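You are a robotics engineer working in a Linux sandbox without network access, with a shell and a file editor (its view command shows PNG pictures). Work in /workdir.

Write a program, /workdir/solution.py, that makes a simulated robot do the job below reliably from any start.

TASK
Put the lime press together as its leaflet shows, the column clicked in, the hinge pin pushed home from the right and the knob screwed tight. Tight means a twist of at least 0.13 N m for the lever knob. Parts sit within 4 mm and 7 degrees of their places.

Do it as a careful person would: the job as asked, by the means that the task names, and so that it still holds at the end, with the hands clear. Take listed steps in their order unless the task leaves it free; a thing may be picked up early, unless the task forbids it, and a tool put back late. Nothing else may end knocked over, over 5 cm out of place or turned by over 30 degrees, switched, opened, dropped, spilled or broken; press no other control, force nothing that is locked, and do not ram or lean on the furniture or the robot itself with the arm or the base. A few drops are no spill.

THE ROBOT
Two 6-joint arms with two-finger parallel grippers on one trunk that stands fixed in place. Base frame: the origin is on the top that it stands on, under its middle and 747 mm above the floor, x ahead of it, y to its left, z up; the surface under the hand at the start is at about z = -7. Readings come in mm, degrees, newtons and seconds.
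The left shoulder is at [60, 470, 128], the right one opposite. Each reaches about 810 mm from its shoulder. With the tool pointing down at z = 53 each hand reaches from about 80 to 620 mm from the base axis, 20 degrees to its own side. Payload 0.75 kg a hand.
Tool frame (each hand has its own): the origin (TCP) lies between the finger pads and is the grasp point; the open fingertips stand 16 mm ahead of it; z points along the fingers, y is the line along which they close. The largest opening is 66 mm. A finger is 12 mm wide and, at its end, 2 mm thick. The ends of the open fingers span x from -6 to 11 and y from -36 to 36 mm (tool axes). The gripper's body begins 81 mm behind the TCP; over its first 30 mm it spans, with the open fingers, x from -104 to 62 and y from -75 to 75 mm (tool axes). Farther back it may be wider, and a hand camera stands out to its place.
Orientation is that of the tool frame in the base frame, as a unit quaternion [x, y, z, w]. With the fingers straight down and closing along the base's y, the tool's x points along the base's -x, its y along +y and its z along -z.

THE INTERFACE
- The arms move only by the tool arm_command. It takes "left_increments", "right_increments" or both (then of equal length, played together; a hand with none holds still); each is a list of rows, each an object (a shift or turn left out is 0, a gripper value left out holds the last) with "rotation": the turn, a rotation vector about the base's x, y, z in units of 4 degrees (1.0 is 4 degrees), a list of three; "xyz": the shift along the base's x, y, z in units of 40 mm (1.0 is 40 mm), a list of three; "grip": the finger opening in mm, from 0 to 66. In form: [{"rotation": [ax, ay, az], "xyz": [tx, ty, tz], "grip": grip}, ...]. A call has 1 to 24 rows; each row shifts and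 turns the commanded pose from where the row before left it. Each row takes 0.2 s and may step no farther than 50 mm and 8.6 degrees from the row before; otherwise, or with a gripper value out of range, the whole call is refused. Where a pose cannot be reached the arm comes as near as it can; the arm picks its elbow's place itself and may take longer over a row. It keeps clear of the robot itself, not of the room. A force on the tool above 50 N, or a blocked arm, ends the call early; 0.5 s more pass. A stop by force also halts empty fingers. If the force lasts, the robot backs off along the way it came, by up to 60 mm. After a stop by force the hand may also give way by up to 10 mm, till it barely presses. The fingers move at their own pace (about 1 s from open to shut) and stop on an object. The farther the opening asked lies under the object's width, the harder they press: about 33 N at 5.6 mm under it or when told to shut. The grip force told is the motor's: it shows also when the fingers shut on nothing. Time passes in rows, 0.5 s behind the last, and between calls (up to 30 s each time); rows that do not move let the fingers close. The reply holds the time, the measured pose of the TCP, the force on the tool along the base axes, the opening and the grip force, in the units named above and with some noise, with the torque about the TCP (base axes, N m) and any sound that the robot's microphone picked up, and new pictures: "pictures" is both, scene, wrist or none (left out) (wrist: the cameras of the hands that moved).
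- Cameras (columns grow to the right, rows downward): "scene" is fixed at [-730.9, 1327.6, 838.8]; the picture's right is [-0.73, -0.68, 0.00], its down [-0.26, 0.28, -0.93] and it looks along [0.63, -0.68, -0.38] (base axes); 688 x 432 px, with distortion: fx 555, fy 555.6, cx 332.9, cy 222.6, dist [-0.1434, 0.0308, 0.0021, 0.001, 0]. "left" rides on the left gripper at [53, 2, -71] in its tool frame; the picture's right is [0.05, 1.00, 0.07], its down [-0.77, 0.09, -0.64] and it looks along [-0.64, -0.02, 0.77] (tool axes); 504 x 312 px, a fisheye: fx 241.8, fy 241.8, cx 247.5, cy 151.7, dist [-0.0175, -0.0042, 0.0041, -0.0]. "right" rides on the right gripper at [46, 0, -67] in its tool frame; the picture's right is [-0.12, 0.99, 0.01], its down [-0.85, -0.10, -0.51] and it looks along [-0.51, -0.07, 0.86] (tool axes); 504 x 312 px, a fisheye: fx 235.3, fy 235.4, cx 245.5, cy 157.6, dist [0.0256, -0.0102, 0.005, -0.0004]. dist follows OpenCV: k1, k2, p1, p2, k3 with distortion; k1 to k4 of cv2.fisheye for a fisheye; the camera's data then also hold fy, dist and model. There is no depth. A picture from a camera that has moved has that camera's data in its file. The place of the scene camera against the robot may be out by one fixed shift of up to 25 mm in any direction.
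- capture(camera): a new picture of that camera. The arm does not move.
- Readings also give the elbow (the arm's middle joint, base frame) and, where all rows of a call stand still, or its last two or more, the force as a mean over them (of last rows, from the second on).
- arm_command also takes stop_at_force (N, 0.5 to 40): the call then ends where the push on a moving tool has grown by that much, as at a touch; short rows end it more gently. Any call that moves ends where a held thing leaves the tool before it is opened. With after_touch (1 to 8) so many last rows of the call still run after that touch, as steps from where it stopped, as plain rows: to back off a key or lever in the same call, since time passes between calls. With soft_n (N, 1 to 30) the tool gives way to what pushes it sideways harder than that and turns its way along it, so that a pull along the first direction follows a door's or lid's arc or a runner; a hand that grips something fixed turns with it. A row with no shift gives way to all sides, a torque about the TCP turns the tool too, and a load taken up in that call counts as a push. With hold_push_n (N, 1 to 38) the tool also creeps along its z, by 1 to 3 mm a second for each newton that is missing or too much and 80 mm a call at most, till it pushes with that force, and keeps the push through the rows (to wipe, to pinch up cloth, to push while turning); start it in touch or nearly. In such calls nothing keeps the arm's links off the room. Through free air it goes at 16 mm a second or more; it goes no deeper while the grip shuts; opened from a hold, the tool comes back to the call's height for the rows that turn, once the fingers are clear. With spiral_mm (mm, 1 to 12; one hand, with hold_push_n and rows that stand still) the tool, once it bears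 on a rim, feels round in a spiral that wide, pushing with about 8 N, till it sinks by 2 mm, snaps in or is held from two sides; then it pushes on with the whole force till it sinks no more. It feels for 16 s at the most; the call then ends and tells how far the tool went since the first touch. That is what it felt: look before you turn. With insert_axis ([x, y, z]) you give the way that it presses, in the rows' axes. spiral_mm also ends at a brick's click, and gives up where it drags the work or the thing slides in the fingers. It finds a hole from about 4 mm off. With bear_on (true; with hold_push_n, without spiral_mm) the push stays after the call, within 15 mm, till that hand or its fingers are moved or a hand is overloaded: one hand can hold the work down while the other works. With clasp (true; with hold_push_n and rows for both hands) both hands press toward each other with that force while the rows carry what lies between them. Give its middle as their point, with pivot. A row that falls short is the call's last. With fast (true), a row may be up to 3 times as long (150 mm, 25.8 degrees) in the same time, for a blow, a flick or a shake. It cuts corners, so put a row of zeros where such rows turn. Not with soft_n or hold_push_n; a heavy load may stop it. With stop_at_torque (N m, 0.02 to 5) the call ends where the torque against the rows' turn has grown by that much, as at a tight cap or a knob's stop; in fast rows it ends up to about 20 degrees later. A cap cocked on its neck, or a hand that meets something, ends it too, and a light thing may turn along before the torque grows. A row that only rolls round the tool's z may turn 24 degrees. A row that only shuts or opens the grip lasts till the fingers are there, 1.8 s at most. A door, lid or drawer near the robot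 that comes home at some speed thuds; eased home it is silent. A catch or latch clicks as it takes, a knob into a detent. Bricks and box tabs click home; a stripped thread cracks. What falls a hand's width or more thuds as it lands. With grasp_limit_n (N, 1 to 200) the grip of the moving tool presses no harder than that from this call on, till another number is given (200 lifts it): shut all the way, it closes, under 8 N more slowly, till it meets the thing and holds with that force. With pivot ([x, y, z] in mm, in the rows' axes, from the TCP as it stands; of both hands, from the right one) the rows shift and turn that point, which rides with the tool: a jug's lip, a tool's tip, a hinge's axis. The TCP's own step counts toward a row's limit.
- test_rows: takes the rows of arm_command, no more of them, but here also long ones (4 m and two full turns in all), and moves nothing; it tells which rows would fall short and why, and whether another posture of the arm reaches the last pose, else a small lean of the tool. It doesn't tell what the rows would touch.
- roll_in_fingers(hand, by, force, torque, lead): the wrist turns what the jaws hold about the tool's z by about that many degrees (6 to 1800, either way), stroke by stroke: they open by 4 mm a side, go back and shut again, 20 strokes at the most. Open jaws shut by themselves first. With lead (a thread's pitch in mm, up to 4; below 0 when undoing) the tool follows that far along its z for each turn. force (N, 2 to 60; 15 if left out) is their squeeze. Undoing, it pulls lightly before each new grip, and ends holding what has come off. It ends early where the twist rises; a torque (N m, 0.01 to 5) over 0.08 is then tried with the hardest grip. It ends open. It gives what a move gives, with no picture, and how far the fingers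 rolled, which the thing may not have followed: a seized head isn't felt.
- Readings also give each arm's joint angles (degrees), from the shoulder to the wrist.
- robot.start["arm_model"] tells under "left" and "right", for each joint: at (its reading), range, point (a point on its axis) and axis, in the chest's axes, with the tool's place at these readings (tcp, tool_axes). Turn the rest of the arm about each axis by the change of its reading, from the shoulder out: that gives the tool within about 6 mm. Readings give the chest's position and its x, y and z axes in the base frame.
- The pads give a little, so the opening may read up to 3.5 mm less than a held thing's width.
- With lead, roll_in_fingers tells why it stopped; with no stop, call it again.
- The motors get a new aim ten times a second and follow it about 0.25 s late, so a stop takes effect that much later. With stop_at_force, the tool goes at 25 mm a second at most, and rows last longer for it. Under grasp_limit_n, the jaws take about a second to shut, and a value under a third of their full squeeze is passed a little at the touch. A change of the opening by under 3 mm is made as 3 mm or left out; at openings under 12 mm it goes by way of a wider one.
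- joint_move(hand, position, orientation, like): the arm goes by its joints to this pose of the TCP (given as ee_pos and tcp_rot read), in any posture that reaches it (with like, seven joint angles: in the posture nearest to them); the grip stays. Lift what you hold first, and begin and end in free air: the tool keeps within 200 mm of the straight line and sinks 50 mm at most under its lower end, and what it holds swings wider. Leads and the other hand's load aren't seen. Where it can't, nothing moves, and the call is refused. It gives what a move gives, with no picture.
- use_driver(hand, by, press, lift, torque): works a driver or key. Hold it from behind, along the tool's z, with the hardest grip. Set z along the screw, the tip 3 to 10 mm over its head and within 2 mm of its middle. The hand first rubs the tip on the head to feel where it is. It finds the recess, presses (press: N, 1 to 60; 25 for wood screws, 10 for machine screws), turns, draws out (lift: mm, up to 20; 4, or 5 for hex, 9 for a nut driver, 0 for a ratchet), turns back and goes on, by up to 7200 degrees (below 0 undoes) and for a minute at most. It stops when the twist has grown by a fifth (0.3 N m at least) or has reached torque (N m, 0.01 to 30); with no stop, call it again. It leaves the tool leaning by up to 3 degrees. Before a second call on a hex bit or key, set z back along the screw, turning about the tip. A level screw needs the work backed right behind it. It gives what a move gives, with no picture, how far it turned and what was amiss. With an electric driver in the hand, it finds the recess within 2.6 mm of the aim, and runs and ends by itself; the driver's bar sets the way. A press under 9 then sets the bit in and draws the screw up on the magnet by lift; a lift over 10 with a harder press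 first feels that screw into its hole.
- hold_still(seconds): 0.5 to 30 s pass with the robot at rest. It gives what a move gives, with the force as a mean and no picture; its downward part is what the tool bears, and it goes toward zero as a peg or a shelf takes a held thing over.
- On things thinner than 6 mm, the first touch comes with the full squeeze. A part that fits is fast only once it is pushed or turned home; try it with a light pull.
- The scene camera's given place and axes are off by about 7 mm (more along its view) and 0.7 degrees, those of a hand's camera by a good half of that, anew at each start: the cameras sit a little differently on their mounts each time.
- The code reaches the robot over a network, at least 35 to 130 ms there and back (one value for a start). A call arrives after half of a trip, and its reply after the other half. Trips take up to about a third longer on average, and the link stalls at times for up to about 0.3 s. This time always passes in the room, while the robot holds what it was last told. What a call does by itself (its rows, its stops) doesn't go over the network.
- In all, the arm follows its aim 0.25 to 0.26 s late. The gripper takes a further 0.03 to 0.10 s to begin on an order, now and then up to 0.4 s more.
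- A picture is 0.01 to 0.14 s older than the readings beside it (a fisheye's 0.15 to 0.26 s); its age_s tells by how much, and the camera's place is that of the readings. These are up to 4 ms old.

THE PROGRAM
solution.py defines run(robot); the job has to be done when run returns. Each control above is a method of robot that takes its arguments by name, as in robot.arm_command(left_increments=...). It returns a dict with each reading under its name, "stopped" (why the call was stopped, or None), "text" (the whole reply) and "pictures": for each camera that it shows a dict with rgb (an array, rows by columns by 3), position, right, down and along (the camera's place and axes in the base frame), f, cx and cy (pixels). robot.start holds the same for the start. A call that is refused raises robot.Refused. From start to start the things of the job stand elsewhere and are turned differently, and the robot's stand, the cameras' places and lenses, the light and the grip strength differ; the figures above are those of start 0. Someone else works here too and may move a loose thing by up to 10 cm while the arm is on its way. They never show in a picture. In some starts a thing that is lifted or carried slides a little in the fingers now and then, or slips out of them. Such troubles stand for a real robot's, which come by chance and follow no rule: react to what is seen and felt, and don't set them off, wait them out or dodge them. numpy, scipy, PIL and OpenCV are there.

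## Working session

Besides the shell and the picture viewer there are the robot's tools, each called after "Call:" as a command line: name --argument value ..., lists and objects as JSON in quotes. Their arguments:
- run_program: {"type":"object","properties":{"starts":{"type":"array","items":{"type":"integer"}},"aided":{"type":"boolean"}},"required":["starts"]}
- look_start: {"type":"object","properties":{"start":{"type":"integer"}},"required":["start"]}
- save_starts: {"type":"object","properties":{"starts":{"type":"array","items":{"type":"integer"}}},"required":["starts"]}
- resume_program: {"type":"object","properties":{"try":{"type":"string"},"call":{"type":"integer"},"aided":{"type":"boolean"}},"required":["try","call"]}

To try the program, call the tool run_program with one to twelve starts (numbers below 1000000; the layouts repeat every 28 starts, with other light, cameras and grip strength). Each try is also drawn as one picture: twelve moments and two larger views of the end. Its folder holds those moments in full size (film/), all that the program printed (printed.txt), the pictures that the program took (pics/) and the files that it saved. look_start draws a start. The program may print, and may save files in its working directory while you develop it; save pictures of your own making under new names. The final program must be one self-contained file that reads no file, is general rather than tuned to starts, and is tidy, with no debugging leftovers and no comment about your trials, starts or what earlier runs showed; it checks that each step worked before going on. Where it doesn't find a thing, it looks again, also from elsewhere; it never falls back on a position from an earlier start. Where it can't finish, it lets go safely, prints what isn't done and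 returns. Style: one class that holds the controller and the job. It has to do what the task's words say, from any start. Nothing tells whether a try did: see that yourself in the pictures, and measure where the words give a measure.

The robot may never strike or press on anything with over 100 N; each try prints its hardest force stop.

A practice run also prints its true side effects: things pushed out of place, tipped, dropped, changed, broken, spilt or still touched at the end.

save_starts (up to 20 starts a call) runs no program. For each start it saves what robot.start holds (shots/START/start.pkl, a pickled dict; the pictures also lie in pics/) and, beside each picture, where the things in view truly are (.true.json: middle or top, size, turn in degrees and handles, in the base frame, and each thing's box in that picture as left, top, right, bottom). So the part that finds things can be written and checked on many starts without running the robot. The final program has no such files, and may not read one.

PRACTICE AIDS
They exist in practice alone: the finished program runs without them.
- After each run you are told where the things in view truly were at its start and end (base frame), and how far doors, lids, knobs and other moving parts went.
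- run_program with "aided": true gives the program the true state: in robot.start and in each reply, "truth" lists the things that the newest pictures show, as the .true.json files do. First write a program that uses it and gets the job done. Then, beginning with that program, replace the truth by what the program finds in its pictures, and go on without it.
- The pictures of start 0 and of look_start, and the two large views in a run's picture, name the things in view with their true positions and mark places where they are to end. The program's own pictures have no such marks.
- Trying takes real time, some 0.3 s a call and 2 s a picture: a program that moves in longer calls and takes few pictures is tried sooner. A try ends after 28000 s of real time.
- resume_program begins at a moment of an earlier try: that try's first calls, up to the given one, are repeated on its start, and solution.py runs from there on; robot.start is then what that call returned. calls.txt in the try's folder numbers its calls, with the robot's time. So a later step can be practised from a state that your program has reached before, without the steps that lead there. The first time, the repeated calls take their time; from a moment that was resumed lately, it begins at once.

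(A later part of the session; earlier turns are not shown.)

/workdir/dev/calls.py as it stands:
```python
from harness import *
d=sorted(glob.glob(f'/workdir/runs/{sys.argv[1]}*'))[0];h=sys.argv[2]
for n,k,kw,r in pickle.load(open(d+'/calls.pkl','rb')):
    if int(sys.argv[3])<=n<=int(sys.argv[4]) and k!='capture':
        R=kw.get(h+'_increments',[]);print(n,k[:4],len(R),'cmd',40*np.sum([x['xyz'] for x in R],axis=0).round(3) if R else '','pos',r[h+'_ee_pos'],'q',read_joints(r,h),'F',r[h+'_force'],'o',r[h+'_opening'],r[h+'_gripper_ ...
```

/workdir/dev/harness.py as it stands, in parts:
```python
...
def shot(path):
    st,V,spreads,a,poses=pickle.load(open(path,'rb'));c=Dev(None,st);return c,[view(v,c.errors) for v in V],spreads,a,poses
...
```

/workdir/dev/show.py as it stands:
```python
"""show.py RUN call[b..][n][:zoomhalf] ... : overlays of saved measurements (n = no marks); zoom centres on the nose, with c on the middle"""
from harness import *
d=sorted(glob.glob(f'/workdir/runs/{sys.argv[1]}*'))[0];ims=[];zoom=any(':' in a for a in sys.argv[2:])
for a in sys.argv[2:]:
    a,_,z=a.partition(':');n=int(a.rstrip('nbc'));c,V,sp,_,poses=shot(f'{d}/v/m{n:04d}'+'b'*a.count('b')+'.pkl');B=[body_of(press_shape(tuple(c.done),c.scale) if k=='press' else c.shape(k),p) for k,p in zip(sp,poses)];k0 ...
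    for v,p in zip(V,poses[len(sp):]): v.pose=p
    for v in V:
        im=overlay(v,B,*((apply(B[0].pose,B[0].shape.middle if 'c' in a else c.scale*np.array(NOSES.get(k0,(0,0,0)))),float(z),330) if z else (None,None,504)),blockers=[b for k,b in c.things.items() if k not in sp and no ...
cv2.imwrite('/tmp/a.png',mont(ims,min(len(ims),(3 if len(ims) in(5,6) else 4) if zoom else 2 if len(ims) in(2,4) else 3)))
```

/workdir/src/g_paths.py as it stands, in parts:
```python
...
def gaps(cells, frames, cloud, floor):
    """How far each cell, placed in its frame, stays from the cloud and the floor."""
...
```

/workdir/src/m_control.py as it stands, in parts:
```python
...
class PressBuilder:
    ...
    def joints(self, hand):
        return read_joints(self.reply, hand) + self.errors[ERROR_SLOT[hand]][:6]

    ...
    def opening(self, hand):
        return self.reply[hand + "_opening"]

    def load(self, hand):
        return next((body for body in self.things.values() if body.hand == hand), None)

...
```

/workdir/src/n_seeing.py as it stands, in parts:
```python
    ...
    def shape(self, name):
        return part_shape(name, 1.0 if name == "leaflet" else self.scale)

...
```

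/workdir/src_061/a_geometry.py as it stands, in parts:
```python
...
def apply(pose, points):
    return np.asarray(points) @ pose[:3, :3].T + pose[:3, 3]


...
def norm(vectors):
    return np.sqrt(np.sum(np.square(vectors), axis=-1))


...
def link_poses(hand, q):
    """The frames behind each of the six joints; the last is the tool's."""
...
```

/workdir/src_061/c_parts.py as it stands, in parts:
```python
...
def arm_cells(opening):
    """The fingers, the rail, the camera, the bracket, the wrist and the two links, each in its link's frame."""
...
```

Call:
run_program --starts '[112,114,120,121,122,123,124,125,126,127,128,129]' --aided true

```text
start 112: the program ran to its end; ended at 1738 s after 1267 calls; force stops 0; side effects: none; picture: runs/068_start112/film.png
truly, at the start (base frame, mm): lime press base middle [247.0, -92.0, 38.0], turned -75.0 degrees; steel juice cup middle [512.0, -79.0, 19.0], turned 71.0 degrees; funnel holder middle [301.0, -385.0, 6.0], turned -107.0 degrees; press funnel middle [502.0, 65.0, 12.0], turned -128.0 degrees; strainer cone middle [376.0, -2.0, 11.0], turned -55.0 degrees; return spring middle [328.0, -288.0, 16.0], turned 102.0 degrees; press head middle [474.0, -242.0, 9.0], turned -104.0 degrees; press lever middle [638.0, 181.0, 18.0], turned 17.0 degrees; hinge pin middle [355.0, 202.0, 12.0], turned 65.0 degrees; press column middle [451.0, 203.0, 90.0], turned 75.0 degrees; lever knob middle [209.0, 163.0, 8.0], turned -103.0 degrees; press parts rack middle [369.0, 181.0, 13.0], turned -105.0 degrees; lime press leaflet middle [664.0, -246.0, 131.0], turned -89.0 degrees; green clay cup middle [352.0, 447.0, 18.0], turned -132.0 degrees
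truly, at the end (base frame, mm): lime press base middle [167.0, -14.0, 38.0], turned -48.0 degrees; steel juice cup middle [148.0, -32.0, 30.0], turned 112.0 degrees; funnel holder middle [171.0, -11.0, 96.0], turned -49.0 degrees; press funnel middle [148.0, -31.0, 85.0], turned -124.0 degrees; strainer cone middle [147.0, -31.0, 113.0], turned -11.0 degrees; return spring middle [206.0, 20.0, 133.0], turned -154.0 degrees; press head middle [173.0, -9.0, 172.0], turned -49.0 degrees; press lever middle [149.0, -29.0, 214.0], turned -49.0 degrees; hinge pin middle [208.0, 18.0, 215.0], turned -49.0 degrees; press column middle [206.0, 20.0, 138.0], turned -49.0 degrees; lever knob middle [91.0, -80.0, 240.0], turned -67.0 degrees; green clay cup middle [352.0, 447.0, 18.0], turned -132.0 degrees; yellow clay cup middle [306.0, 555.0, 18.0], turned -98.0 degrees; blue clay cup middle [386.0, 574.0, 18.0], turned -68.0 degrees; press parts rack middle [369.0, 182.0, 13.0], turned -105.0 degrees

start 114: the program ran to its end; ended at 1547 s after 1232 calls; force stops 0; side effects: none; picture: runs/068_start114/film.png
truly, at the start (base frame, mm): lime press base middle [458.0, -62.0, 36.0], turned -171.0 degrees; steel juice cup middle [477.0, -298.0, 17.0], turned 171.0 degrees; funnel holder middle [314.0, -238.0, 5.0], turned 133.0 degrees; press funnel middle [212.0, -43.0, 11.0], turned -8.0 degrees; strainer cone middle [318.0, -71.0, 10.0], turned -80.0 degrees; return spring middle [128.0, -104.0, 14.0], turned -162.0 degrees; press head middle [357.0, -426.0, 8.0], turned 175.0 degrees; press lever middle [533.0, 118.0, 17.0], turned 81.0 degrees; hinge pin middle [228.0, 41.0, 11.0], turned -22.0 degrees; press column middle [384.0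, 158.0, 87.0], turned 98.0 degrees; lever knob middle [154.0, 71.0, 7.0], turned 145.0 degrees; press parts rack middle [319.0, 107.0, 12.0], turned -82.0 degrees; green clay cup middle [304.0, 358.0, 19.0], turned -85.0 degrees
truly, at the end (base frame, mm): lime press base middle [354.0, -69.0, 36.0], turned 5.0 degrees; steel juice cup middle [357.0, -93.0, 29.0], turned -158.0 degrees; funnel holder middle [353.0, -64.0, 92.0], turned 4.0 degrees; press funnel middle [356.0, -94.0, 82.0], turned 4.0 degrees; strainer cone middle [356.0, -93.0, 109.0], turned -91.0 degrees; return spring middle [350.0, -19.0, 129.0], turned -111.0 degrees; press head middle [354.0, -61.0, 167.0], turned 5.0 degrees; press lever middle [355.0, -91.0, 208.0], turned 4.0 degrees; hinge pin middle [353.0, -17.0, 209.0], turned 4.0 degrees; press column middle [350.0, -18.0, 134.0], turned 5.0 degrees; lever knob middle [361.0, -166.0, 233.0], turned -56.0 degrees; green clay cup middle [304.0, 358.0, 19.0], turned -85.0 degrees; yellow clay cup middle [220.0, 469.0, 19.0], turned -53.0 degrees; blue clay cup middle [391.0, 480.0, 19.0], turned -42.0 degrees

start 120: the program ran to its end; ended at 1413 s after 1139 calls; force stops 0; side effects: none; picture: runs/068_start120/film.png
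truly, at the start (base frame, mm): lime press base middle [332.0, -3.0, 33.0], turned -90.0 degrees; steel juice cup middle [159.0, -28.0, 16.0], turned -73.0 degrees; funnel holder middle [379.0, -235.0, 4.0], turned -99.0 degrees; press funnel middle [226.0, 282.0, 10.0], turned 53.0 degrees; return spring middle [307.0, -475.0, 13.0], turned -75.0 degrees; press head middle [363.0, -388.0, 7.0], turned -158.0 degrees; press lever middle [535.0, 51.0, 15.0], turned 101.0 degrees; hinge pin middle [390.0, 264.0, 0.0], turned 104.0 degrees; press column middle [432.0, 194.0, 81.0], turned 81.0 degrees; lever knob middle [117.0, 118.0, 6.0], turned -109.0 degrees; press parts rack middle [360.0, 166.0, 11.0], turned -99.0 degrees; lime press leaflet middle [612.0, -295.0, 135.0], turned -93.0 degrees; green clay cup middle [339.0, 438.0, 16.0], turned -94.0 degrees
truly, at the end (base frame, mm): lime press base middle [305.0, -1.0, 33.0], turned 9.0 degrees; steel juice cup middle [309.0, -24.0, 26.0], turned -106.0 degrees; funnel holder middle [305.0, 3.0, 86.0], turned 9.0 degrees; press funnel middle [310.0, -24.0, 76.0], turned 37.0 degrees; strainer cone middle [309.0, -24.0, 102.0], turned -62.0 degrees; return spring middle [298.0, 46.0, 121.0], turned -80.0 degrees; press head middle [305.0, 6.0, 156.0], turned 9.0 degrees; press lever middle [308.0, -22.0, 195.0], turned 9.0 degrees; hinge pin middle [301.0, 47.0, 195.0], turned 9.0 degrees; press column middle [298.0, 46.0, 125.0], turned 9.0 degrees; lever knob middle [320.0, -93.0, 219.0], turned 111.0 degrees; press parts rack middle [360.0, 168.0, 11.0], turned -98.0 degrees; lime press leaflet middle [612.0, -295.0, 135.0], turned -93.0 degrees

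start 121: the program ran to its end; ended at 1424 s after 1114 calls; force stops 0; side effects: none; picture: runs/068_start121/film.png
truly, at the start (base frame, mm): lime press base middle [303.0, -169.0, 45.0], turned 75.0 degrees; steel juice cup middle [145.0, -156.0, 26.0], turned 102.0 degrees; funnel holder middle [402.0, -329.0, 13.0], turned 168.0 degrees; press funnel middle [406.0, 40.0, 30.0], turned 144.0 degrees; strainer cone middle [166.0, -289.0, 18.0], turned 108.0 degrees; return spring middle [295.0, -304.0, 23.0], turned -109.0 degrees; press head middle [287.0, -453.0, 17.0], turned 18.0 degrees; press lever middle [115.0, 58.0, 25.0], turned 166.0 degrees; hinge pin middle [374.0, 181.0, 20.0], turned -117.0 degrees; press column middle [455.0, 186.0, 97.0], turned 123.0 degrees; lever knob middle [296.0, -54.0, 15.0], turned -180.0 degrees; blue clay cup middle [420.0, 463.0, 24.0], turned -76.0 degrees; green clay cup middle [302.0, 425.0, 24.0], turned -128.0 degrees; yellow clay cup middle [244.0, 504.0, 24.0], turned -119.0 degrees; deck rest middle [419.0, 685.0, 5.0], turned -91.0 degrees; tasting carrier leaflet middle [655.0, 680.0, 132.0], turned -91.0 degrees
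truly, at the end (base frame, mm): lime press base middle [263.0, -123.0, 45.0], turned 26.0 degrees; steel juice cup middle [275.0, -145.0, 37.0], turned 117.0 degrees; funnel holder middle [262.0, -119.0, 102.0], turned 26.0 degrees; press funnel middle [275.0, -146.0, 91.0], turned 150.0 degrees; strainer cone middle [276.0, -145.0, 119.0], turned 148.0 degrees; return spring middle [241.0, -76.0, 140.0], turned -129.0 degrees; press head middle [260.0, -116.0, 179.0], turned 26.0 degrees; press lever middle [274.0, -143.0, 220.0], turned 26.0 degrees; hinge pin middle [243.0, -75.0, 221.0], turned 26.0 degrees; press column middle [240.0, -76.0, 145.0], turned 26.0 degrees; lever knob middle [308.0, -213.0, 247.0], turned 112.0 degrees; green clay cup middle [302.0, 425.0, 24.0], turned -128.0 degrees; yellow clay cup middle [244.0, 504.0, 24.0], turned -119.0 degrees; blue clay cup middle [420.0, 463.0, 24.0], turned -76.0 degrees; lime press leaflet middle [610.0, -383.0, 132.0], turned -91.0 degrees

start 122: the program ran to its end; ended at 1547 s after 1137 calls; force stops 0; side effects: none; picture: runs/068_start122/film.png
truly, at the start (base frame, mm): lime press base middle [354.0, -112.0, 34.0], turned -81.0 degrees; steel juice cup middle [193.0, -338.0, 17.0], turned -165.0 degrees; funnel holder middle [577.0, -100.0, 6.0], turned -150.0 degrees; press funnel middle [205.0, 58.0, 11.0], turned 171.0 degrees; strainer cone middle [472.0, -195.0, 10.0], turned 3.0 degrees; return spring middle [216.0, -435.0, 14.0], turned -126.0 degrees; press head middle [341.0, -390.0, 9.0], turned 127.0 degrees; press lever middle [527.0, 166.0, 16.0], turned 161.0 degrees; hinge pin middle [380.0, 72.0, 11.0], turned -120.0 degrees; press column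 middle [416.0, 116.0, 80.0], turned 89.0 degrees; lever knob middle [215.0, -183.0, 8.0], turned -178.0 degrees; deck rest middle [456.0, 723.0, 0.0], turned -109.0 degrees; blue clay cup middle [463.0, 436.0, 21.0], turned -64.0 degrees; yellow clay cup middle [271.0, 414.0, 21.0], turned -62.0 degrees; tasting carrier leaflet middle [674.0, 648.0, 134.0], turned -94.0 degrees; brass peg middle [374.0, 889.0, 27.0], turned -95.0 degrees
truly, at the end (base frame, mm): lime press base middle [257.0, -91.0, 34.0], turned -129.0 degrees; steel juice cup middle [239.0, -76.0, 27.0], turned 52.0 degrees; funnel holder middle [261.0, -94.0, 86.0], turned -129.0 degrees; press funnel middle [239.0, -77.0, 76.0], turned -152.0 degrees; strainer cone middle [239.0, -78.0, 101.0], turned -54.0 degrees; return spring middle [294.0, -121.0, 118.0], turned -136.0 degrees; press head middle [263.0, -95.0, 153.0], turned -129.0 degrees; press lever middle [239.0, -81.0, 190.0], turned -126.0 degrees; hinge pin middle [292.0, -122.0, 191.0], turned -128.0 degrees; press column middle [293.0, -120.0, 123.0], turned 51.0 degrees; lever knob middle [183.0, -41.0, 213.0], turned -45.0 degrees; yellow clay cup middle [271.0, 414.0, 21.0], turned -62.0 degrees; green clay cup middle [358.0, 306.0, 21.0], turned -130.0 degrees; blue clay cup middle [463.0, 436.0, 21.0], turned -64.0 degrees; lime press leaflet middle [600.0, -414.0, 134.0], turned -94.0 degrees

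start 123: the program ran to its end; ended at 1410 s after 1151 calls; force stops 0; side effects: none; picture: runs/068_start123/film.png
truly, at the start (base frame, mm): lime press base middle [390.0, -45.0, 41.0], turned -79.0 degrees; steel juice cup middle [293.0, -190.0, 23.0], turned -162.0 degrees; funnel holder middle [457.0, -256.0, 11.0], turned 59.0 degrees; press funnel middle [196.0, 153.0, 17.0], turned 29.0 degrees; strainer cone middle [145.0, -266.0, 15.0], turned -95.0 degrees; return spring middle [306.0, -319.0, 20.0], turned 159.0 degrees; press head middle [376.0, -429.0, 14.0], turned 59.0 degrees; press lever middle [523.0, -79.0, 22.0], turned 1.0 degrees; hinge pin middle [439.0, 142.0, 17.0], turned 28.0 degrees; press column middle [487.0, 185.0, 91.0], turned 90.0 degrees; lever knob middle [220.0, -84.0, 12.0], turned 132.0 degrees; press parts rack middle [417.0, 145.0, 18.0], turned -90.0 degrees; lime press leaflet middle [654.0, -353.0, 139.0], turned -90.0 degrees
truly, at the end (base frame, mm): lime press base middle [327.0, -51.0, 41.0], turned 33.0 degrees; steel juice cup middle [341.0, -72.0, 34.0], turned -160.0 degrees; funnel holder middle [324.0, -48.0, 96.0], turned 33.0 degrees; press funnel middle [340.0, -72.0, 86.0], turned 20.0 degrees; strainer cone middle [331.0, -72.0, 106.0], turned -7.0 degrees; return spring middle [300.0, -10.0, 132.0], turned -10.0 degrees; press head middle [323.0, -45.0, 169.0], turned 33.0 degrees; press lever middle [341.0, -69.0, 209.0], turned 35.0 degrees; hinge pin middle [302.0, -8.0, 210.0], turned 34.0 degrees; press column middle [300.0, -10.0, 137.0], turned 33.0 degrees; lever knob middle [384.0, -130.0, 235.0], turned 162.0 degrees; green clay cup middle [307.0, 441.0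, 25.0], turned -119.0 degrees; blue clay cup middle [441.0, 467.0, 25.0], turned -77.0 degrees; lime press leaflet middle [654.0, -353.0, 139.0], turned -90.0 degrees

start 124: the program ran to its end; ended at 1773 s after 1372 calls; force stops 0; side effects: none; picture: runs/068_start124/film.png
truly, at the start (base frame, mm): lime press base middle [385.0, -115.0, 39.0], turned -93.0 degrees; steel juice cup middle [289.0, -458.0, 22.0], turned -16.0 degrees; funnel holder middle [443.0, -227.0, 11.0], turned 67.0 degrees; press funnel middle [164.0, 60.0, 17.0], turned 131.0 degrees; strainer cone middle [218.0, -172.0, 15.0], turned 22.0 degrees; return spring middle [286.0, -378.0, 19.0], turned 56.0 degrees; press head middle [418.0, -369.0, 14.0], turned 72.0 degrees; press lever middle [389.0, 78.0, 31.0], turned -74.0 degrees; hinge pin middle [283.0, 205.0, 7.0], turned 159.0 degrees; press column middle [384.0, 115.0, 87.0], turned 100.0 degrees; lever knob middle [184.0, -111.0, 13.0], turned -5.0 degrees; press parts rack middle [325.0, 66.0, 17.0], turned -80.0 degrees; lime press leaflet middle [634.0, -386.0, 132.0], turned -90.0 degrees; green clay cup middle [315.0, 345.0, 25.0], turned -132.0 degrees
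truly, at the end (base frame, mm): lime press base middle [301.0, -120.0, 39.0], turned 31.0 degrees; steel juice cup middle [313.0, -140.0, 33.0], turned 77.0 degrees; funnel holder middle [299.0, -116.0, 92.0], turned 32.0 degrees; press funnel middle [314.0, -140.0, 82.0], turned 113.0 degrees; strainer cone middle [315.0, -140.0, 107.0], turned 109.0 degrees; return spring middle [276.0, -80.0, 126.0], turned 102.0 degrees; press head middle [298.0, -114.0, 161.0], turned 32.0 degrees; press lever middle [313.0, -138.0, 199.0], turned 33.0 degrees; hinge pin middle [279.0, -78.0, 200.0], turned 32.0 degrees; press column middle [276.0, -80.0, 130.0], turned 32.0 degrees; lever knob middle [351.0, -197.0, 223.0], turned -75.0 degrees; green clay cup middle [315.0, 345.0, 25.0], turned -132.0 degrees; yellow clay cup middle [267.0, 507.0, 25.0], turned -86.0 degrees; blue clay cup middle [429.0, 487.0, 25.0], turned -60.0 degrees; lime press leaflet middle [634.0, -386.0, 132.0], turned -90.0 degrees

start 125: the program ran to its end; ended at 1554 s after 1229 calls; force stops 0; side effects: none; picture: runs/068_start125/film.png
truly, at the start (base frame, mm): lime press base middle [394.0, -120.0, 37.0], turned -87.0 degrees; steel juice cup middle [252.0, -343.0, 19.0], turned 15.0 degrees; funnel holder middle [478.0, -279.0, 8.0], turned -91.0 degrees; press funnel middle [457.0, 218.0, 13.0], turned -22.0 degrees; strainer cone middle [143.0, -291.0, 12.0], turned -64.0 degrees; return spring middle [371.0, -267.0, 16.0], turned -36.0 degrees; press head middle [403.0, -380.0, 11.0], turned -78.0 degrees; press lever middle [555.0, -57.0, 19.0], turned 21.0 degrees; hinge pin middle [304.0, -9.0, 4.0], turned -156.0 degrees; press column middle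 [432.0, 123.0, 85.0], turned -95.0 degrees; lever knob middle [212.0, 5.0, 9.0], turned -126.0 degrees; blue clay cup middle [424.0, 409.0, 23.0], turned -80.0 degrees; green clay cup middle [332.0, 402.0, 23.0], turned -43.0 degrees; yellow clay cup middle [237.0, 430.0, 23.0], turned -147.0 degrees; deck rest middle [422.0, 718.0, 1.0], turned 81.0 degrees; tasting carrier leaflet middle [669.0, 672.0, 122.0], turned -92.0 degrees
truly, at the end (base frame, mm): lime press base middle [135.0, -103.0, 37.0], turned -60.0 degrees; steel juice cup middle [114.0, -115.0, 30.0], turned 107.0 degrees; funnel holder middle [139.0, -102.0, 91.0], turned -60.0 degrees; press funnel middle [116.0, -116.0, 80.0], turned -62.0 degrees; strainer cone middle [116.0, -116.0, 106.0], turned -3.0 degrees; return spring middle [177.0, -80.0, 125.0], turned -82.0 degrees; press head middle [142.0, -100.0, 161.0], turned -60.0 degrees; press lever middle [115.0, -112.0, 200.0], turned -62.0 degrees; hinge pin middle [179.0, -82.0, 201.0], turned -60.0 degrees; press column middle [177.0, -79.0, 130.0], turned 120.0 degrees; lever knob middle [52.0, -145.0, 225.0], turned 106.0 degrees; green clay cup middle [332.0, 402.0, 23.0], turned -43.0 degrees; yellow clay cup middle [237.0, 430.0, 23.0], turned -147.0 degrees; blue clay cup middle [424.0, 409.0, 23.0], turned -80.0 degrees

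start 126: the program ran to its end; ended at 1313 s after 1035 calls; force stops 0; side effects: none; picture: runs/068_start126/film.png
truly, at the start (base frame, mm): lime press base middle [368.0, -56.0, 39.0], turned -4.0 degrees; steel juice cup middle [257.0, -185.0, 21.0], turned 92.0 degrees; funnel holder middle [406.0, -246.0, 8.0], turned -152.0 degrees; press funnel middle [195.0, 139.0, 14.0], turned 122.0 degrees; strainer cone middle [185.0, -76.0, 13.0], turned -65.0 degrees; return spring middle [94.0, -243.0, 17.0], turned 138.0 degrees; press head middle [357.0, -441.0, 11.0], turned 20.0 degrees; press lever middle [507.0, 27.0, 20.0], turned -19.0 degrees; hinge pin middle [314.0, 331.0, 4.0], turned 121.0 degrees; press column middle [443.0, 213.0, 91.0], turned -84.0 degrees; lever knob middle [215.0, 55.0, 10.0], turned -41.0 degrees; press parts rack middle [377.0, 161.0, 15.0], turned -81.0 degrees; lime press leaflet middle [612.0, -333.0, 136.0], turned -95.0 degrees
truly, at the end (base frame, mm): lime press base middle [370.0, -54.0, 39.0], turned -4.0 degrees; steel juice cup middle [369.0, -81.0, 32.0], turned 41.0 degrees; funnel holder middle [371.0, -49.0, 97.0], turned -4.0 degrees; press funnel middle [370.0, -79.0, 87.0], turned 88.0 degrees; strainer cone middle [370.0, -79.0, 115.0], turned -117.0 degrees; return spring middle [374.0, -2.0, 134.0], turned 46.0 degrees; press head middle [372.0, -46.0, 173.0], turned -4.0 degrees; press lever middle [371.0, -77.0, 215.0], turned -3.0 degrees; hinge pin middle [377.0, -2.0, 216.0], turned -3.0 degrees; press column middle [374.0, -2.0, 139.0], turned 176.0 degrees; lever knob middle [366.0, -154.0, 241.0], turned -92.0 degrees; green clay cup middle [327.0, 469.0, 23.0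], turned -95.0 degrees; yellow clay cup middle [265.0, 575.0, 23.0], turned -150.0 degrees; blue clay cup middle [454.0, 516.0, 23.0], turned -132.0 degrees; press parts rack middle [377.0, 162.0, 15.0], turned -81.0 degrees; lime press leaflet middle [612.0, -333.0, 136.0], turned -95.0 degrees

start 127: the program ran to its end; ended at 1669 s after 1285 calls; force stops 0; side effects: none; picture: runs/068_start127/film.png
truly, at the start (base frame, mm): lime press base middle [317.0, -23.0, 36.0], turned -171.0 degrees; steel juice cup middle [105.0, -143.0, 19.0], turned 33.0 degrees; funnel holder middle [268.0, -178.0, 8.0], turned -104.0 degrees; press funnel middle [464.0, 58.0, 14.0], turned 147.0 degrees; strainer cone middle [322.0, -297.0, 13.0], turned -107.0 degrees; return spring middle [196.0, 29.0, 17.0], turned 110.0 degrees; press head middle [204.0, -392.0, 11.0], turned 36.0 degrees; press lever middle [125.0, 168.0, 28.0], turned 86.0 degrees; hinge pin middle [228.0, 314.0, 4.0], turned -63.0 degrees; press column middle [230.0, 198.0, 83.0], turned 73.0 degrees; lever knob middle [125.0, 25.0, 10.0], turned 48.0 degrees; lime press leaflet middle [529.0, -272.0, 137.0], turned -92.0 degrees; press parts rack middle [156.0, 182.0, 15.0], turned -107.0 degrees; green clay cup middle [307.0, 435.0, 22.0], turned -107.0 degrees
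truly, at the end (base frame, mm): lime press base middle [307.0, -49.0, 36.0], turned 27.0 degrees; steel juice cup middle [318.0, -70.0, 30.0], turned -30.0 degrees; funnel holder middle [305.0, -46.0, 89.0], turned 27.0 degrees; press funnel middle [317.0, -70.0, 79.0], turned 177.0 degrees; strainer cone middle [318.0, -71.0, 104.0], turned -68.0 degrees; return spring middle [286.0, -8.0, 122.0], turned 160.0 degrees; press head middle [303.0, -43.0, 157.0], turned 27.0 degrees; press lever middle [317.0, -68.0, 195.0], turned 28.0 degrees; hinge pin middle [288.0, -6.0, 196.0], turned 28.0 degrees; press column middle [285.0, -7.0, 127.0], turned 27.0 degrees; lever knob middle [349.0, -130.0, 218.0], turned -84.0 degrees; green clay cup middle [307.0, 435.0, 22.0], turned -107.0 degrees; blue clay cup middle [287.0, 557.0, 22.0], turned -128.0 degrees; lime press leaflet middle [529.0, -272.0, 137.0], turned -92.0 degrees; yellow clay cup middle [222.0, 597.0, 22.0], turned -99.0 degrees; press parts rack middle [156.0, 182.0, 15.0], turned -107.0 degrees

start 128: the program ran to its end; ended at 2297 s after 1647 calls; force stops 0; side effects: none; picture: runs/068_start128/film.png
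truly, at the start (base frame, mm): lime press base middle [401.0, -104.0, 33.0], turned 171.0 degrees; steel juice cup middle [419.0, -266.0, 16.0], turned 112.0 degrees; funnel holder middle [556.0, -41.0, 5.0], turned 168.0 degrees; press funnel middle [387.0, 230.0, 11.0], turned 154.0 degrees; strainer cone middle [340.0, -372.0, 9.0], turned 52.0 degrees; return spring middle [322.0, -499.0, 13.0], turned 11.0 degrees; press head middle [429.0, -387.0, 8.0], turned -162.0 degrees; press lever middle [382.0, 55.0, 25.0], turned -100.0 degrees; hinge pin middle [282.0, 182.0, 1.0], turned 152.0 degrees; press column middle [448.0, 121.0, 81.0], turned 91.0 degrees; lever knob middle [197.0, -83.0, 7.0], turned -159.0 degrees; press parts rack middle [381.0, 85.0, 12.0], turned -91.0 degrees; lime press leaflet middle [662.0, -372.0, 122.0], turned -79.0 degrees; green clay cup middle [376.0, 389.0, 17.0], turned -40.0 degrees; yellow clay cup middle [209.0, 409.0, 17.0], turned -56.0 degrees
truly, at the end (base frame, mm): lime press base middle [100.0, -119.0, 33.0], turned -139.0 degrees; steel juice cup middle [84.0, -101.0, 27.0], turned 72.0 degrees; funnel holder middle [103.0, -122.0, 86.0], turned -140.0 degrees; press funnel middle [85.0, -100.0, 76.0], turned 101.0 degrees; strainer cone middle [84.0, -100.0, 102.0], turned -60.0 degrees; return spring middle [131.0, -154.0, 121.0], turned -117.0 degrees; press head middle [105.0, -124.0, 156.0], turned -140.0 degrees; press lever middle [84.0, -104.0, 194.0], turned -136.0 degrees; hinge pin middle [129.0, -157.0, 195.0], turned -138.0 degrees; press column middle [131.0, -155.0, 125.0], turned 40.0 degrees; lever knob middle [35.0, -53.0, 218.0], turned -103.0 degrees; yellow clay cup middle [209.0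, 409.0, 17.0], turned -56.0 degrees; green clay cup middle [376.0, 389.0, 17.0], turned -40.0 degrees; blue clay cup middle [404.0, 478.0, 17.0], turned -35.0 degrees

start 129: the program ran to its end; ended at 1492 s after 1155 calls; force stops 0; side effects: none; picture: runs/068_start129/film.png
truly, at the start (base frame, mm): lime press base middle [361.0, -55.0, 42.0], turned -88.0 degrees; steel juice cup middle [168.0, -134.0, 23.0], turned -45.0 degrees; funnel holder middle [404.0, -236.0, 10.0], turned -100.0 degrees; press funnel middle [170.0, 2.0, 17.0], turned 84.0 degrees; strainer cone middle [146.0, -262.0, 15.0], turned 105.0 degrees; return spring middle [363.0, -343.0, 20.0], turned -32.0 degrees; press head middle [357.0, -406.0, 14.0], turned 84.0 degrees; press lever middle [248.0, 267.0, 22.0], turned 121.0 degrees; hinge pin middle [433.0, 295.0, 6.0], turned -93.0 degrees; press column middle [419.0, 204.0, 94.0], turned 96.0 degrees; lever knob middle [129.0, 134.0, 12.0], turned -159.0 degrees; press parts rack middle [351.0, 155.0, 18.0], turned -84.0 degrees; lime press leaflet middle [621.0, -297.0, 130.0], turned -92.0 degrees; green clay cup middle [393.0, 464.0, 23.0], turned -138.0 degrees
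truly, at the end (base frame, mm): lime press base middle [289.0, -55.0, 42.0], turned 1.0 degrees; steel juice cup middle [290.0, -80.0, 34.0], turned -100.0 degrees; funnel holder middle [289.0, -50.0, 99.0], turned 1.0 degrees; press funnel middle [290.0, -81.0, 89.0], turned 118.0 degrees; strainer cone middle [289.0, -82.0, 116.0], turned 50.0 degrees; return spring middle [289.0, -3.0, 137.0], turned -85.0 degrees; press head middle [289.0, -47.0, 176.0], turned 1.0 degrees; press lever middle [290.0, -77.0, 217.0], turned 1.0 degrees; hinge pin middle [291.0, -2.0, 218.0], turned 1.0 degrees; press column middle [288.0, -3.0, 142.0], turned 1.0 degrees; lever knob middle [290.0, -154.0, 243.0], turned 60.0 degrees; yellow clay cup middle [313.0, 519.0, 23.0], turned -115.0 degrees; green clay cup middle [393.0, 464.0, 23.0], turned -138.0 degrees; blue clay cup middle [471.0, 535.0, 23.0], turned -51.0 degrees; press parts rack middle [350.0, 156.0, 18.0], turned -84.0 degrees; lime press leaflet middle [621.0, -297.0, 130.0], turned -92.0 degrees
```

```bash
cd /workdir/dev && cat > rt <<'E'
#!/bin/bash
for d in /workdir/runs/$1_*; do echo -n "${d: -3}: "; grep '!!' $d/log.txt | sed 's/!! Trying again, as//; s/!! The lime press is put together/OK/' | cut -c1-90 | tr '\n' ';'; echo; done
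E
chmod +x rt; ./rt 068; a=$(grep "fitted funnel" ../runs/068_start123/log.txt | cut -d' ' -f1); b=$(grep "fitted cone" ../runs/068_start123/log.txt | cut -d' ' -f1); ./lg 068_start123 $a $b | cut -c1-150 | tail -20; python - <<'E'
from harness import *
last=None
for n,k,kw,r in pickle.load(open('/workdir/runs/068_start123/calls.pkl','rb')):
    for t in r.get('truth') or []:
        if 'cone' in t['name'] and t['centre'][2]>90 and (last is None or norm(np.subtract(t['centre'],last))>1.5): last=t['centre'];print(n,t['centre'],t['tilt'])
E
python show.py 068_start123 $b
```

```text
112: 1265 OK.;
114: 121  the base doesn't slide.;1230 OK.;
120: 1137 OK.;
121: 1112 OK.;
122: 215  the holder isn't where it was.;1135 OK.;
123: 1149 OK.;
124: 148  the base isn't where it was.;1370 OK.;
125: 1227 OK.;
126: 191  the holder has slipped out of the fingers.;1033 OK.;
127: 480  the spring isn't where it was.;1283 OK.;
128: 309  the holder isn't where it was.;748  the lever has slipped out of the fingers.;1072  the knob has slipped out of the fingers.;1127  no hand can turn the knob over.;1645 OK.;
129: 235  the holder has slipped out of the fingers.;594  the spring is off its seat.;1153 OK.;
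403 m4 funnel s0.53/279 [-1.1 .9 -.9 .4 1.1 0]
403 ## fitted funnel 403
404 # grasp cone right c2.4 [2 0 20 0 175 0]
407 m1 cone s0.67/82 [.1 .9 -1.1 0 .3 -.8]
414 adv .6 n6 [-.4 .6 -.5] r0.2 F [0 0 3]
415 grip 35.4 33.0
418 m1 cone s0.68/81 [-.4 -.4 .2 .2 2.1 -.1]
421 m1 cone s0.62/83 [.5 0 -.4 0 -.3 0]
426 m2 press s0.54/651 [-.6 .6 .2 -.1 0 -.3]
429 adv .4 n2 [-.1 .4 -.4] r0.2 F [2 2 2]
436 m10 cone s0.59/145 [.3 -.1 -.2 0 .7 0]
436 m cone s0.58/145 [0 0 0 0 .5 0] press s0.56/1010 [0 0 -.9 -.1 -.1 .1]
436 m cone s0.58/144 [.1 0 -.1 0 -1.8 0] funnel s0.53/243 [-.3 .2 .4 .4 .2 0]
447 adv .4 n11 [.2 -.5 -.4] r0.2 F [0 2 2]
449 m1 cone s0.76/69 [-.7 0 .5 0 -.4 0]
449 adv -9.2 n0 [.2 -.6 9.2] r0.2 F [1 1 2]
454 adv 4.9 n5 [-.6 .5 -4.9] r0.4 F [-2 -4 8]
462 m2 press s0.54/779 [-.1 -.5 .8 -.1 .1 -.5]
462 m5 cone s0.43/73 [1.4 -.5 3.3 .6 -.7 0]
462 ## fitted cone 462
421 [340.0, -64.0, 153.0] 3
431 [340.0, -69.0, 133.0] 1
449 [340.0, -67.0, 117.0] 1
460 [340.0, -69.0, 112.0] 1
547 [340.0, -71.0, 112.0] 2
567 [340.0, -73.0, 112.0] 1
639 [331.0, -72.0, 106.0] 111
```

View /tmp/a.png

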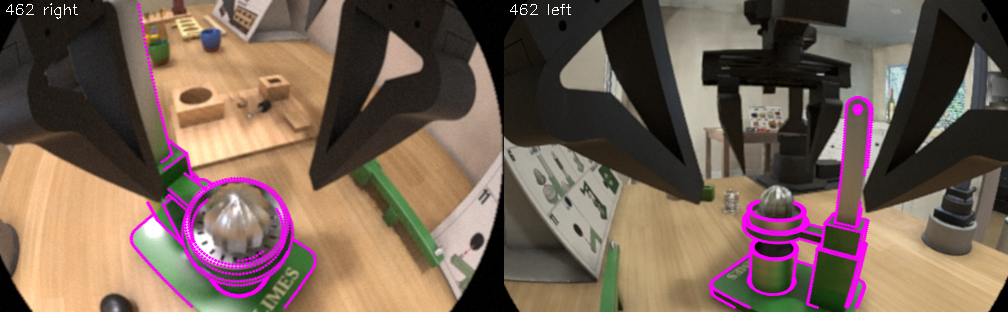

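```bash
cd /workdir/dev && ./lg 068_start123 560 700 | cut -c1-150 | tail -24; python - <<'E'
from harness import *
for n,k,kw,r in pickle.load(open('/workdir/runs/068_start123/calls.pkl','rb')):
    if 560<n<645 and r.get('truth'): print(n,[(t['name'][-5:],t['centre'],t['tilt']) for t in r['truth'] if t['name'][-4:] in('cone','head')])
E
```

```text
624 m spring s0.59/147 [0 -.3 0 0 -.5 0] press s0.59/775 [.5 0 1.9 0 .1 .7]
624 m spring s0.60/147 [0 .4 -.3 -.1 .6 .1] column s0.68/194 [.3 -.7 .1 -.1 .2 -.4]
629 adv -1.5 n5 [-.3 0 1.5] r0.4 F [-4 -2 -1]
629 adv -10.5 n0 [-.3 0 10.5] r0.4 F [-4 -2 -1]
633 adv 4.9 n4 [-.9 -1.2 -4.9] r0.5 F [-1 1 6]
642 m2 press s0.56/506 [.2 -1.2 .5 0 .1 -.5]
642 m1 spring s0.61/115 [-.9 1.2 .9 1 -.5 0]
642 ## fitted spring 642
643 # grasp head right c2.1 [48 0 36 -174 0 47]
646 m1 head s0.68/151 [-.7 .2 1 -.4 -.4 -.1]
652 adv .3 n5 [.2 -.1 -.4] r0.1 F [1 0 2]
653 grip 17.4 32.7
656 m1 head s0.66/135 [-.1 .5 -.1 .1 .3 .1]
659 m1 head s0.64/136 [.2 0 -.1 0 -.2 0]
664 m2 press s0.56/156 [-.3 -.5 -.9 -.1 0 -.9]
666 adv .6 n1 [-.4 1.1 -.6] r0.3 F [8 7 2]
673 m1 head s0.61/346 [.1 0 0 -.1 -.2 -.1]
673 m head s0.61/345 [0 0 0 0 0 0] press s0.56/359 [-.7 -.2 1.2 0 0 .1]
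673 m head s0.61/345 [.1 0 -.1 0 -.1 0] column s0.67/118 [0 .1 .3 .1 0 -.2]
687 adv 11.9 n14 [0 -.1 -11.7] r0.3 F [5 3 8]
692 adv -1.9 n4 [.4 1.6 -1.9] r0.4 F [-4 -5 -5]
700 m1 head s0.61/344 [.1 0 0 0 0 .1]
700 m head s0.61/345 [0 0 0 0 0 0] press s0.57/340 [0 .3 0 0 0 0]
700 m head s0.61/344 [0 0 -.1 0 -.1 0] column s0.70/99 [0 -.3 .3 -.1 .1 -.1]
567 [(' cone', [340.0, -73.0, 112.0], 1), (' head', [376.0, -429.0, 14.0], 0)]
570 [(' cone', [340.0, -73.0, 112.0], 1), (' head', [376.0, -429.0, 14.0], 0)]
574 [(' cone', [340.0, -73.0, 112.0], 1), (' head', [376.0, -429.0, 14.0], 0)]
580 [(' cone', [340.0, -73.0, 112.0], 2), (' head', [376.0, -429.0, 14.0], 0)]
587 [(' cone', [340.0, -73.0, 112.0], 2), (' head', [376.0, -429.0, 14.0], 0)]
591 [(' cone', [340.0, -73.0, 112.0], 2), (' head', [376.0, -429.0, 14.0], 0)]
594 [(' cone', [340.0, -73.0, 112.0], 2), (' head', [376.0, -429.0, 14.0], 0)]
598 [(' cone', [340.0, -73.0, 112.0], 2), (' head', [376.0, -429.0, 14.0], 0)]
616 [(' cone', [340.0, -73.0, 112.0], 2), (' head', [376.0, -429.0, 14.0], 0)]
620 [(' cone', [340.0, -73.0, 112.0], 2), (' head', [376.0, -429.0, 14.0], 0)]
624 [(' cone', [340.0, -73.0, 112.0], 2), (' head', [376.0, -429.0, 14.0], 0)]
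639 [(' cone', [331.0, -72.0, 106.0], 111), (' head', [376.0, -429.0, 14.0], 0)]
642 [(' cone', [331.0, -72.0, 106.0], 111), (' head', [376.0, -429.0, 14.0], 0)]
```

```bash
cd /workdir/dev && H=60 ./lg 068_start123 463 624 | grep -v " m " | cut -c1-110 | tail -26; python calls.py 068_start123 right 630 637 | cut -c1-170; python show.py 068_start123 624 642
```

```text
487 m1 press s0.62/202 [-.2 .6 -.1 0 0 .2]
493 adv -.6 n5 [1 -.4 .6] r0.5 F [7 9 3]
500 m10 spring s0.58/179 [.9 -.3 -.7 .1 .8 -.1]
519 adv .2 n19 [-.2 .3 -.2] r0.2 F [2 2 2]
521 m11 spring s0.58/78 [-2.1 -.3 1.8 .1 -1 -.1]
528 adv -1.3 n6 [-.5 .2 -1.2] r0.3 F [1 0 -4]
536 m1 spring s0.62/176 [.2 -.3 -.2 0 -1.3 0]
538 adv .8 n2 [.7 -1.5 -.8] r0.2 F [5 6 0]
543 adv 4.6 n5 [2.5 -.5 -4.6] r0.7 F [-5 -1 -2]
553 m11 spring s0.60/149 [2.5 .5 -4.4 -.2 -4.1 .2]
553 adv -68.8 n0 [-.3 .2 68.9] r2.5 F [-2 3 1]
555 m7 spring s0.62/53 [-1.2 -.3 2.3 .1 18.6 -.1]
565 adv -.4 n9 [-.6 .3 -.4] r0.3 F [2 4 -3]
574 m5 spring s0.60/153 [3.9 -.1 -3.1 0 -16.6 0]
578 adv -.9 n4 [-1.6 1.2 .8] r0.3 F [-4 -2 -1]
578 adv -64.6 n0 [-1.1 .6 64.6] r0.3 F [-4 -2 -1]
580 m11 spring s0.59/68 [-2.6 .6 2.1 -.1 -3.7 .1]
585 adv .9 n4 [-.1 -.3 .9] r0.2 F [0 2 -4]
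594 m1 spring s0.64/154 [-.1 -.3 -.1 0 1.4 0]
596 adv .5 n2 [-.2 -1.6 -.5] r0.5 F [3 5 0]
596 adv -60.8 n0 [-.6 -1 60.8] r0.5 F [3 5 0]
598 m10 spring s0.56/68 [0 -.6 1.1 .3 -1.2 -.2]
602 adv .4 n4 [-.4 -.3 -.3] r0.3 F [0 1 2]
610 adv 6.9 n8 [-.6 -.2 -6.9] r0.5 F [-1 -2 8]
614 adv .3 n3 [.4 .3 .3] r0.2 F [1 2 -4]
624 m1 spring s0.61/147 [.9 0 -.9 .2 -.3 -.1]
630 arm_ 1 cmd [-0.12 -0.12  4.64] pos [300.7, -8.8, 150.5] q [ 48.86  24.91  78.6   40.63  69.89 -89.95] F [3.9, 5.0, 1.4] o 29.6 32.8 
631 arm_ 1 cmd [-0.04  0.08 -5.36] pos [301.0, -8.8, 149.6] q [ 48.75  24.81  79.11  41.13  69.36 -90.36] F [3.5, 3.6, 3.9] o 29.6 33.0 
632 arm_ 1 cmd [-0.48  0.44 -3.68] pos [301.0, -8.8, 149.6] q [ 48.8   24.82  79.02  40.92  69.4  -90.28] F [-2.1, -1.5, 4.4] o 29.6 33.0 
633 arm_ 1 cmd [-0.32 -0.24 -2.24] pos [301.0, -8.8, 149.6] q [ 48.8   24.82  79.02  40.92  69.4  -90.28] F [-1.2, 0.7, 6.0] o 29.6 33.5 
634 arm_ 2 cmd [ 1.24  1.48 12.04] pos [301.2, -8.4, 149.7] q [ 48.82  24.82  79.    40.94  69.3  -90.29] F [1.1, 2.7, 1.3] o 29.6 33.3 
635 arm_ 3 cmd [0. 0. 0.] pos [302.7, -8.9, 149.5] q [ 48.66  24.83  79.01  40.93  69.2  -90.31] F [2.3, 4.0, 0.4] o 37.6 0.0 
636 arm_ 4 cmd [ 14.52 -25.12  40.08] pos [318.8, -33.1, 182.1] q [ 45.2   22.07  77.09  40.13  74.79 -89.58] F [-0.2, 1.1, -2.8] o 37.6 0.0 
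637 arm_ 3 cmd [0. 0. 0.] pos [318.7, -33.7, 182.9] q [ 45.2   22.02  76.92  39.92  75.07 -89.49] F [0.0, 0.1, -3.6] o 65.6 0.0 
```

View /tmp/a.png

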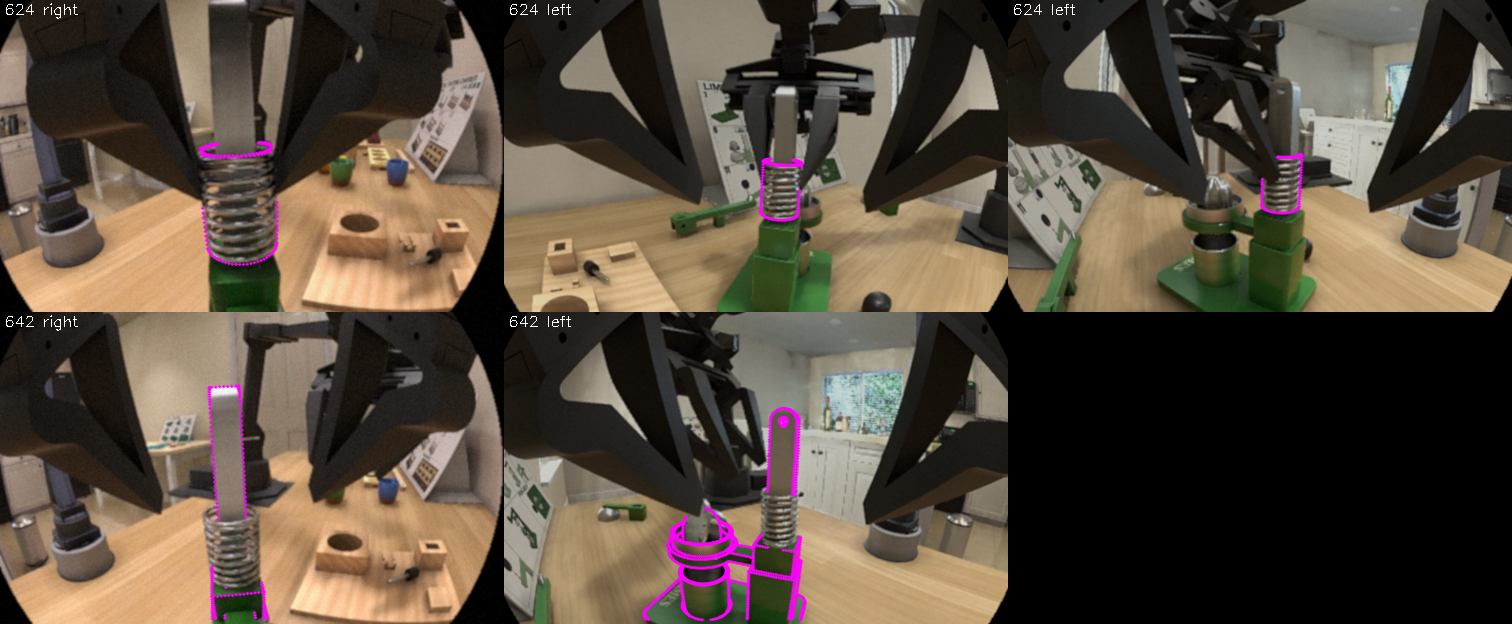

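```bash
cd /workdir/dev; cat > t48.py <<'E'
from harness import *
c,V,sp,a,P=shot('/workdir/runs/068_start123/v/m0624bb.pkl')
cl=apply(c.things['cone'].pose,c.shape('cone').cloud).T
for n,k,kw,r in pickle.load(open('/workdir/runs/068_start123/calls.pkl','rb')):
    if 621<=n<640:
        c.reply=r;o=[]
        for h in HANDS:
            cells,links=arm_cells(round(c.opening(h))),np.array(link_poses(h,c.joints(h)));g=gaps(cells,links[cells.links],cl,-999);o+=[int(g.argmin()),round(g.min(),1)]
        print(n,k[:4],r['time'],*o,r['right_ee_pos'],r['right_force'],r.get('heard') or '')
E
python t48.py; python - <<'E'
import cv2,numpy as np
d='/workdir/runs/068_start123/v/'
a=[cv2.resize(cv2.imread(d+f'{n}.png')[y:y+180,130:370],None,fx=2.5,fy=2.5,interpolation=cv2.INTER_CUBIC) for n,y in((624,100),(642,130))]
cv2.imwrite('/tmp/a.png',np.hstack(a))
E
```

```text
621 arm_ 779.9 0 40.0 7 33.4 [300.8, -9.2, 155.6] [0.4, 2.7, -3.4] 
622 arm_ 781.4 0 40.0 7 33.5 [300.8, -9.2, 155.6] [0.5, 2.1, -3.2] 
623 hold 782.4 0 40.0 7 33.5 [300.8, -9.2, 155.6] [1.0, 1.6, -3.4] Traceback (most recent call last):
  File "/workdir/dev/t48.py", line 8, in <module>
    cells,links=arm_cells(round(c.opening(h))),np.array(link_poses(h,c.joints(h)));g=gaps(cells,links[cells.links],cl,-999);o+=[int(g.argmin()),round(g.min(),1)]
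                                ~~~~~~~~~^^^
  File "SRC", line 1268, in opening
    return self.reply[hand + "_opening"]
           ~~~~~~~~~~^^^^^^^^^^^^^^^^^^^
KeyError: 'left_opening'
```

View /tmp/a.png

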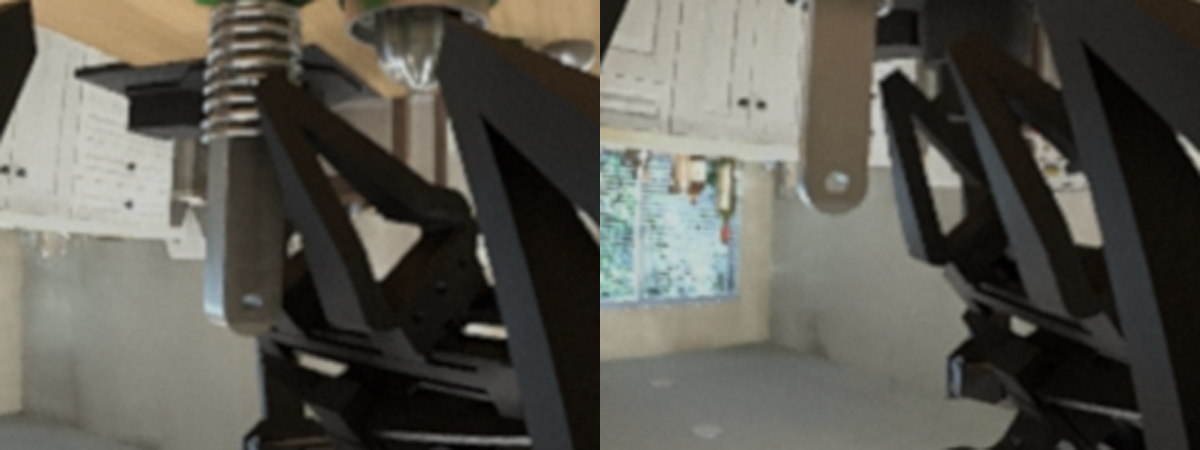

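```bash
cd /workdir/dev && sed -i "s/if 621<=n<640:/if 624<n<640 and k!='capture':/" t48.py && python t48.py; cat > t49.py <<'E'
from harness import *
import re
N=0
for d in sorted(glob.glob('/workdir/runs/0[4-6][0-9]_*')):
    if not os.path.exists(d+'/calls.pkl'): continue
    F={m[0]:int(m[1]) for m in re.findall(r'## fitted (\w+) (\d+)',open(d+'/log.txt').read())}
    if 'cone' not in F: continue
    N+=1;T=[(n,t['tilt']) for n,k,kw,r in pickle.load(open(d+'/calls.pkl','rb')) if n>=F['cone'] for t in r.get('truth') or [] if 'cone' in t['name']]
    if T and max(t for _,t in T)>4: n=next(n for n,t in T if t>4);print(d[14:],'max',max(t for _,t in T),'end',T[-1][1],'from',n,'after',[k for k in F if F[k]<=n][-1])
print(N)
E
python t49.py
```

```text
625 arm_ 783.8 0 40.0 7 36.7 [300.4, -9.7, 157.5] [-4.9, -3.7, -1.6] 
626 arm_ 784.5 0 40.0 7 37.5 [300.3, -9.3, 158.0] [-6.0, -4.8, -1.4] 
627 arm_ 785.4 0 40.0 7 36.4 [300.3, -9.2, 156.5] [-3.5, -1.0, 0.6] 
628 arm_ 786.1 0 40.0 7 35.1 [300.2, -9.4, 156.0] [-1.5, 0.2, 0.8] 
629 arm_ 786.9 0 40.0 7 32.4 [300.4, -10.0, 152.2] [-3.9, -2.4, -0.9] 
630 arm_ 787.6 0 40.0 7 30.4 [300.7, -8.8, 150.5] [3.9, 5.0, 1.4] 
631 arm_ 788.4 0 40.0 7 29.2 [301.0, -8.8, 149.6] [3.5, 3.6, 3.9] 
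632 arm_ 789.1 0 40.0 7 29.5 [301.0, -8.8, 149.6] [-2.1, -1.5, 4.4] 
633 arm_ 789.9 0 40.0 7 29.5 [301.0, -8.8, 149.6] [-1.2, 0.7, 6.0] 
634 arm_ 790.9 0 40.0 7 29.4 [301.2, -8.4, 149.7] [1.1, 2.7, 1.3] 
635 arm_ 792.2 0 40.0 7 30.0 [302.7, -8.9, 149.5] [2.3, 4.0, 0.4] 
636 arm_ 793.5 0 40.0 0 40.0 [318.8, -33.1, 182.1] [-0.2, 1.1, -2.8] 
637 arm_ 795.1 0 40.0 0 40.0 [318.7, -33.7, 182.9] [0.0, 0.1, -3.6] 
638 hold 796.1 0 40.0 0 40.0 [318.7, -33.7, 182.9] [-0.3, 0.4, -3.7] 
045_start31 max 108 end 107 from 558 after cone
062_start94 max 7 end 7 from 679 after spring
068_start123 max 111 end 111 from 639 after cone
76
```

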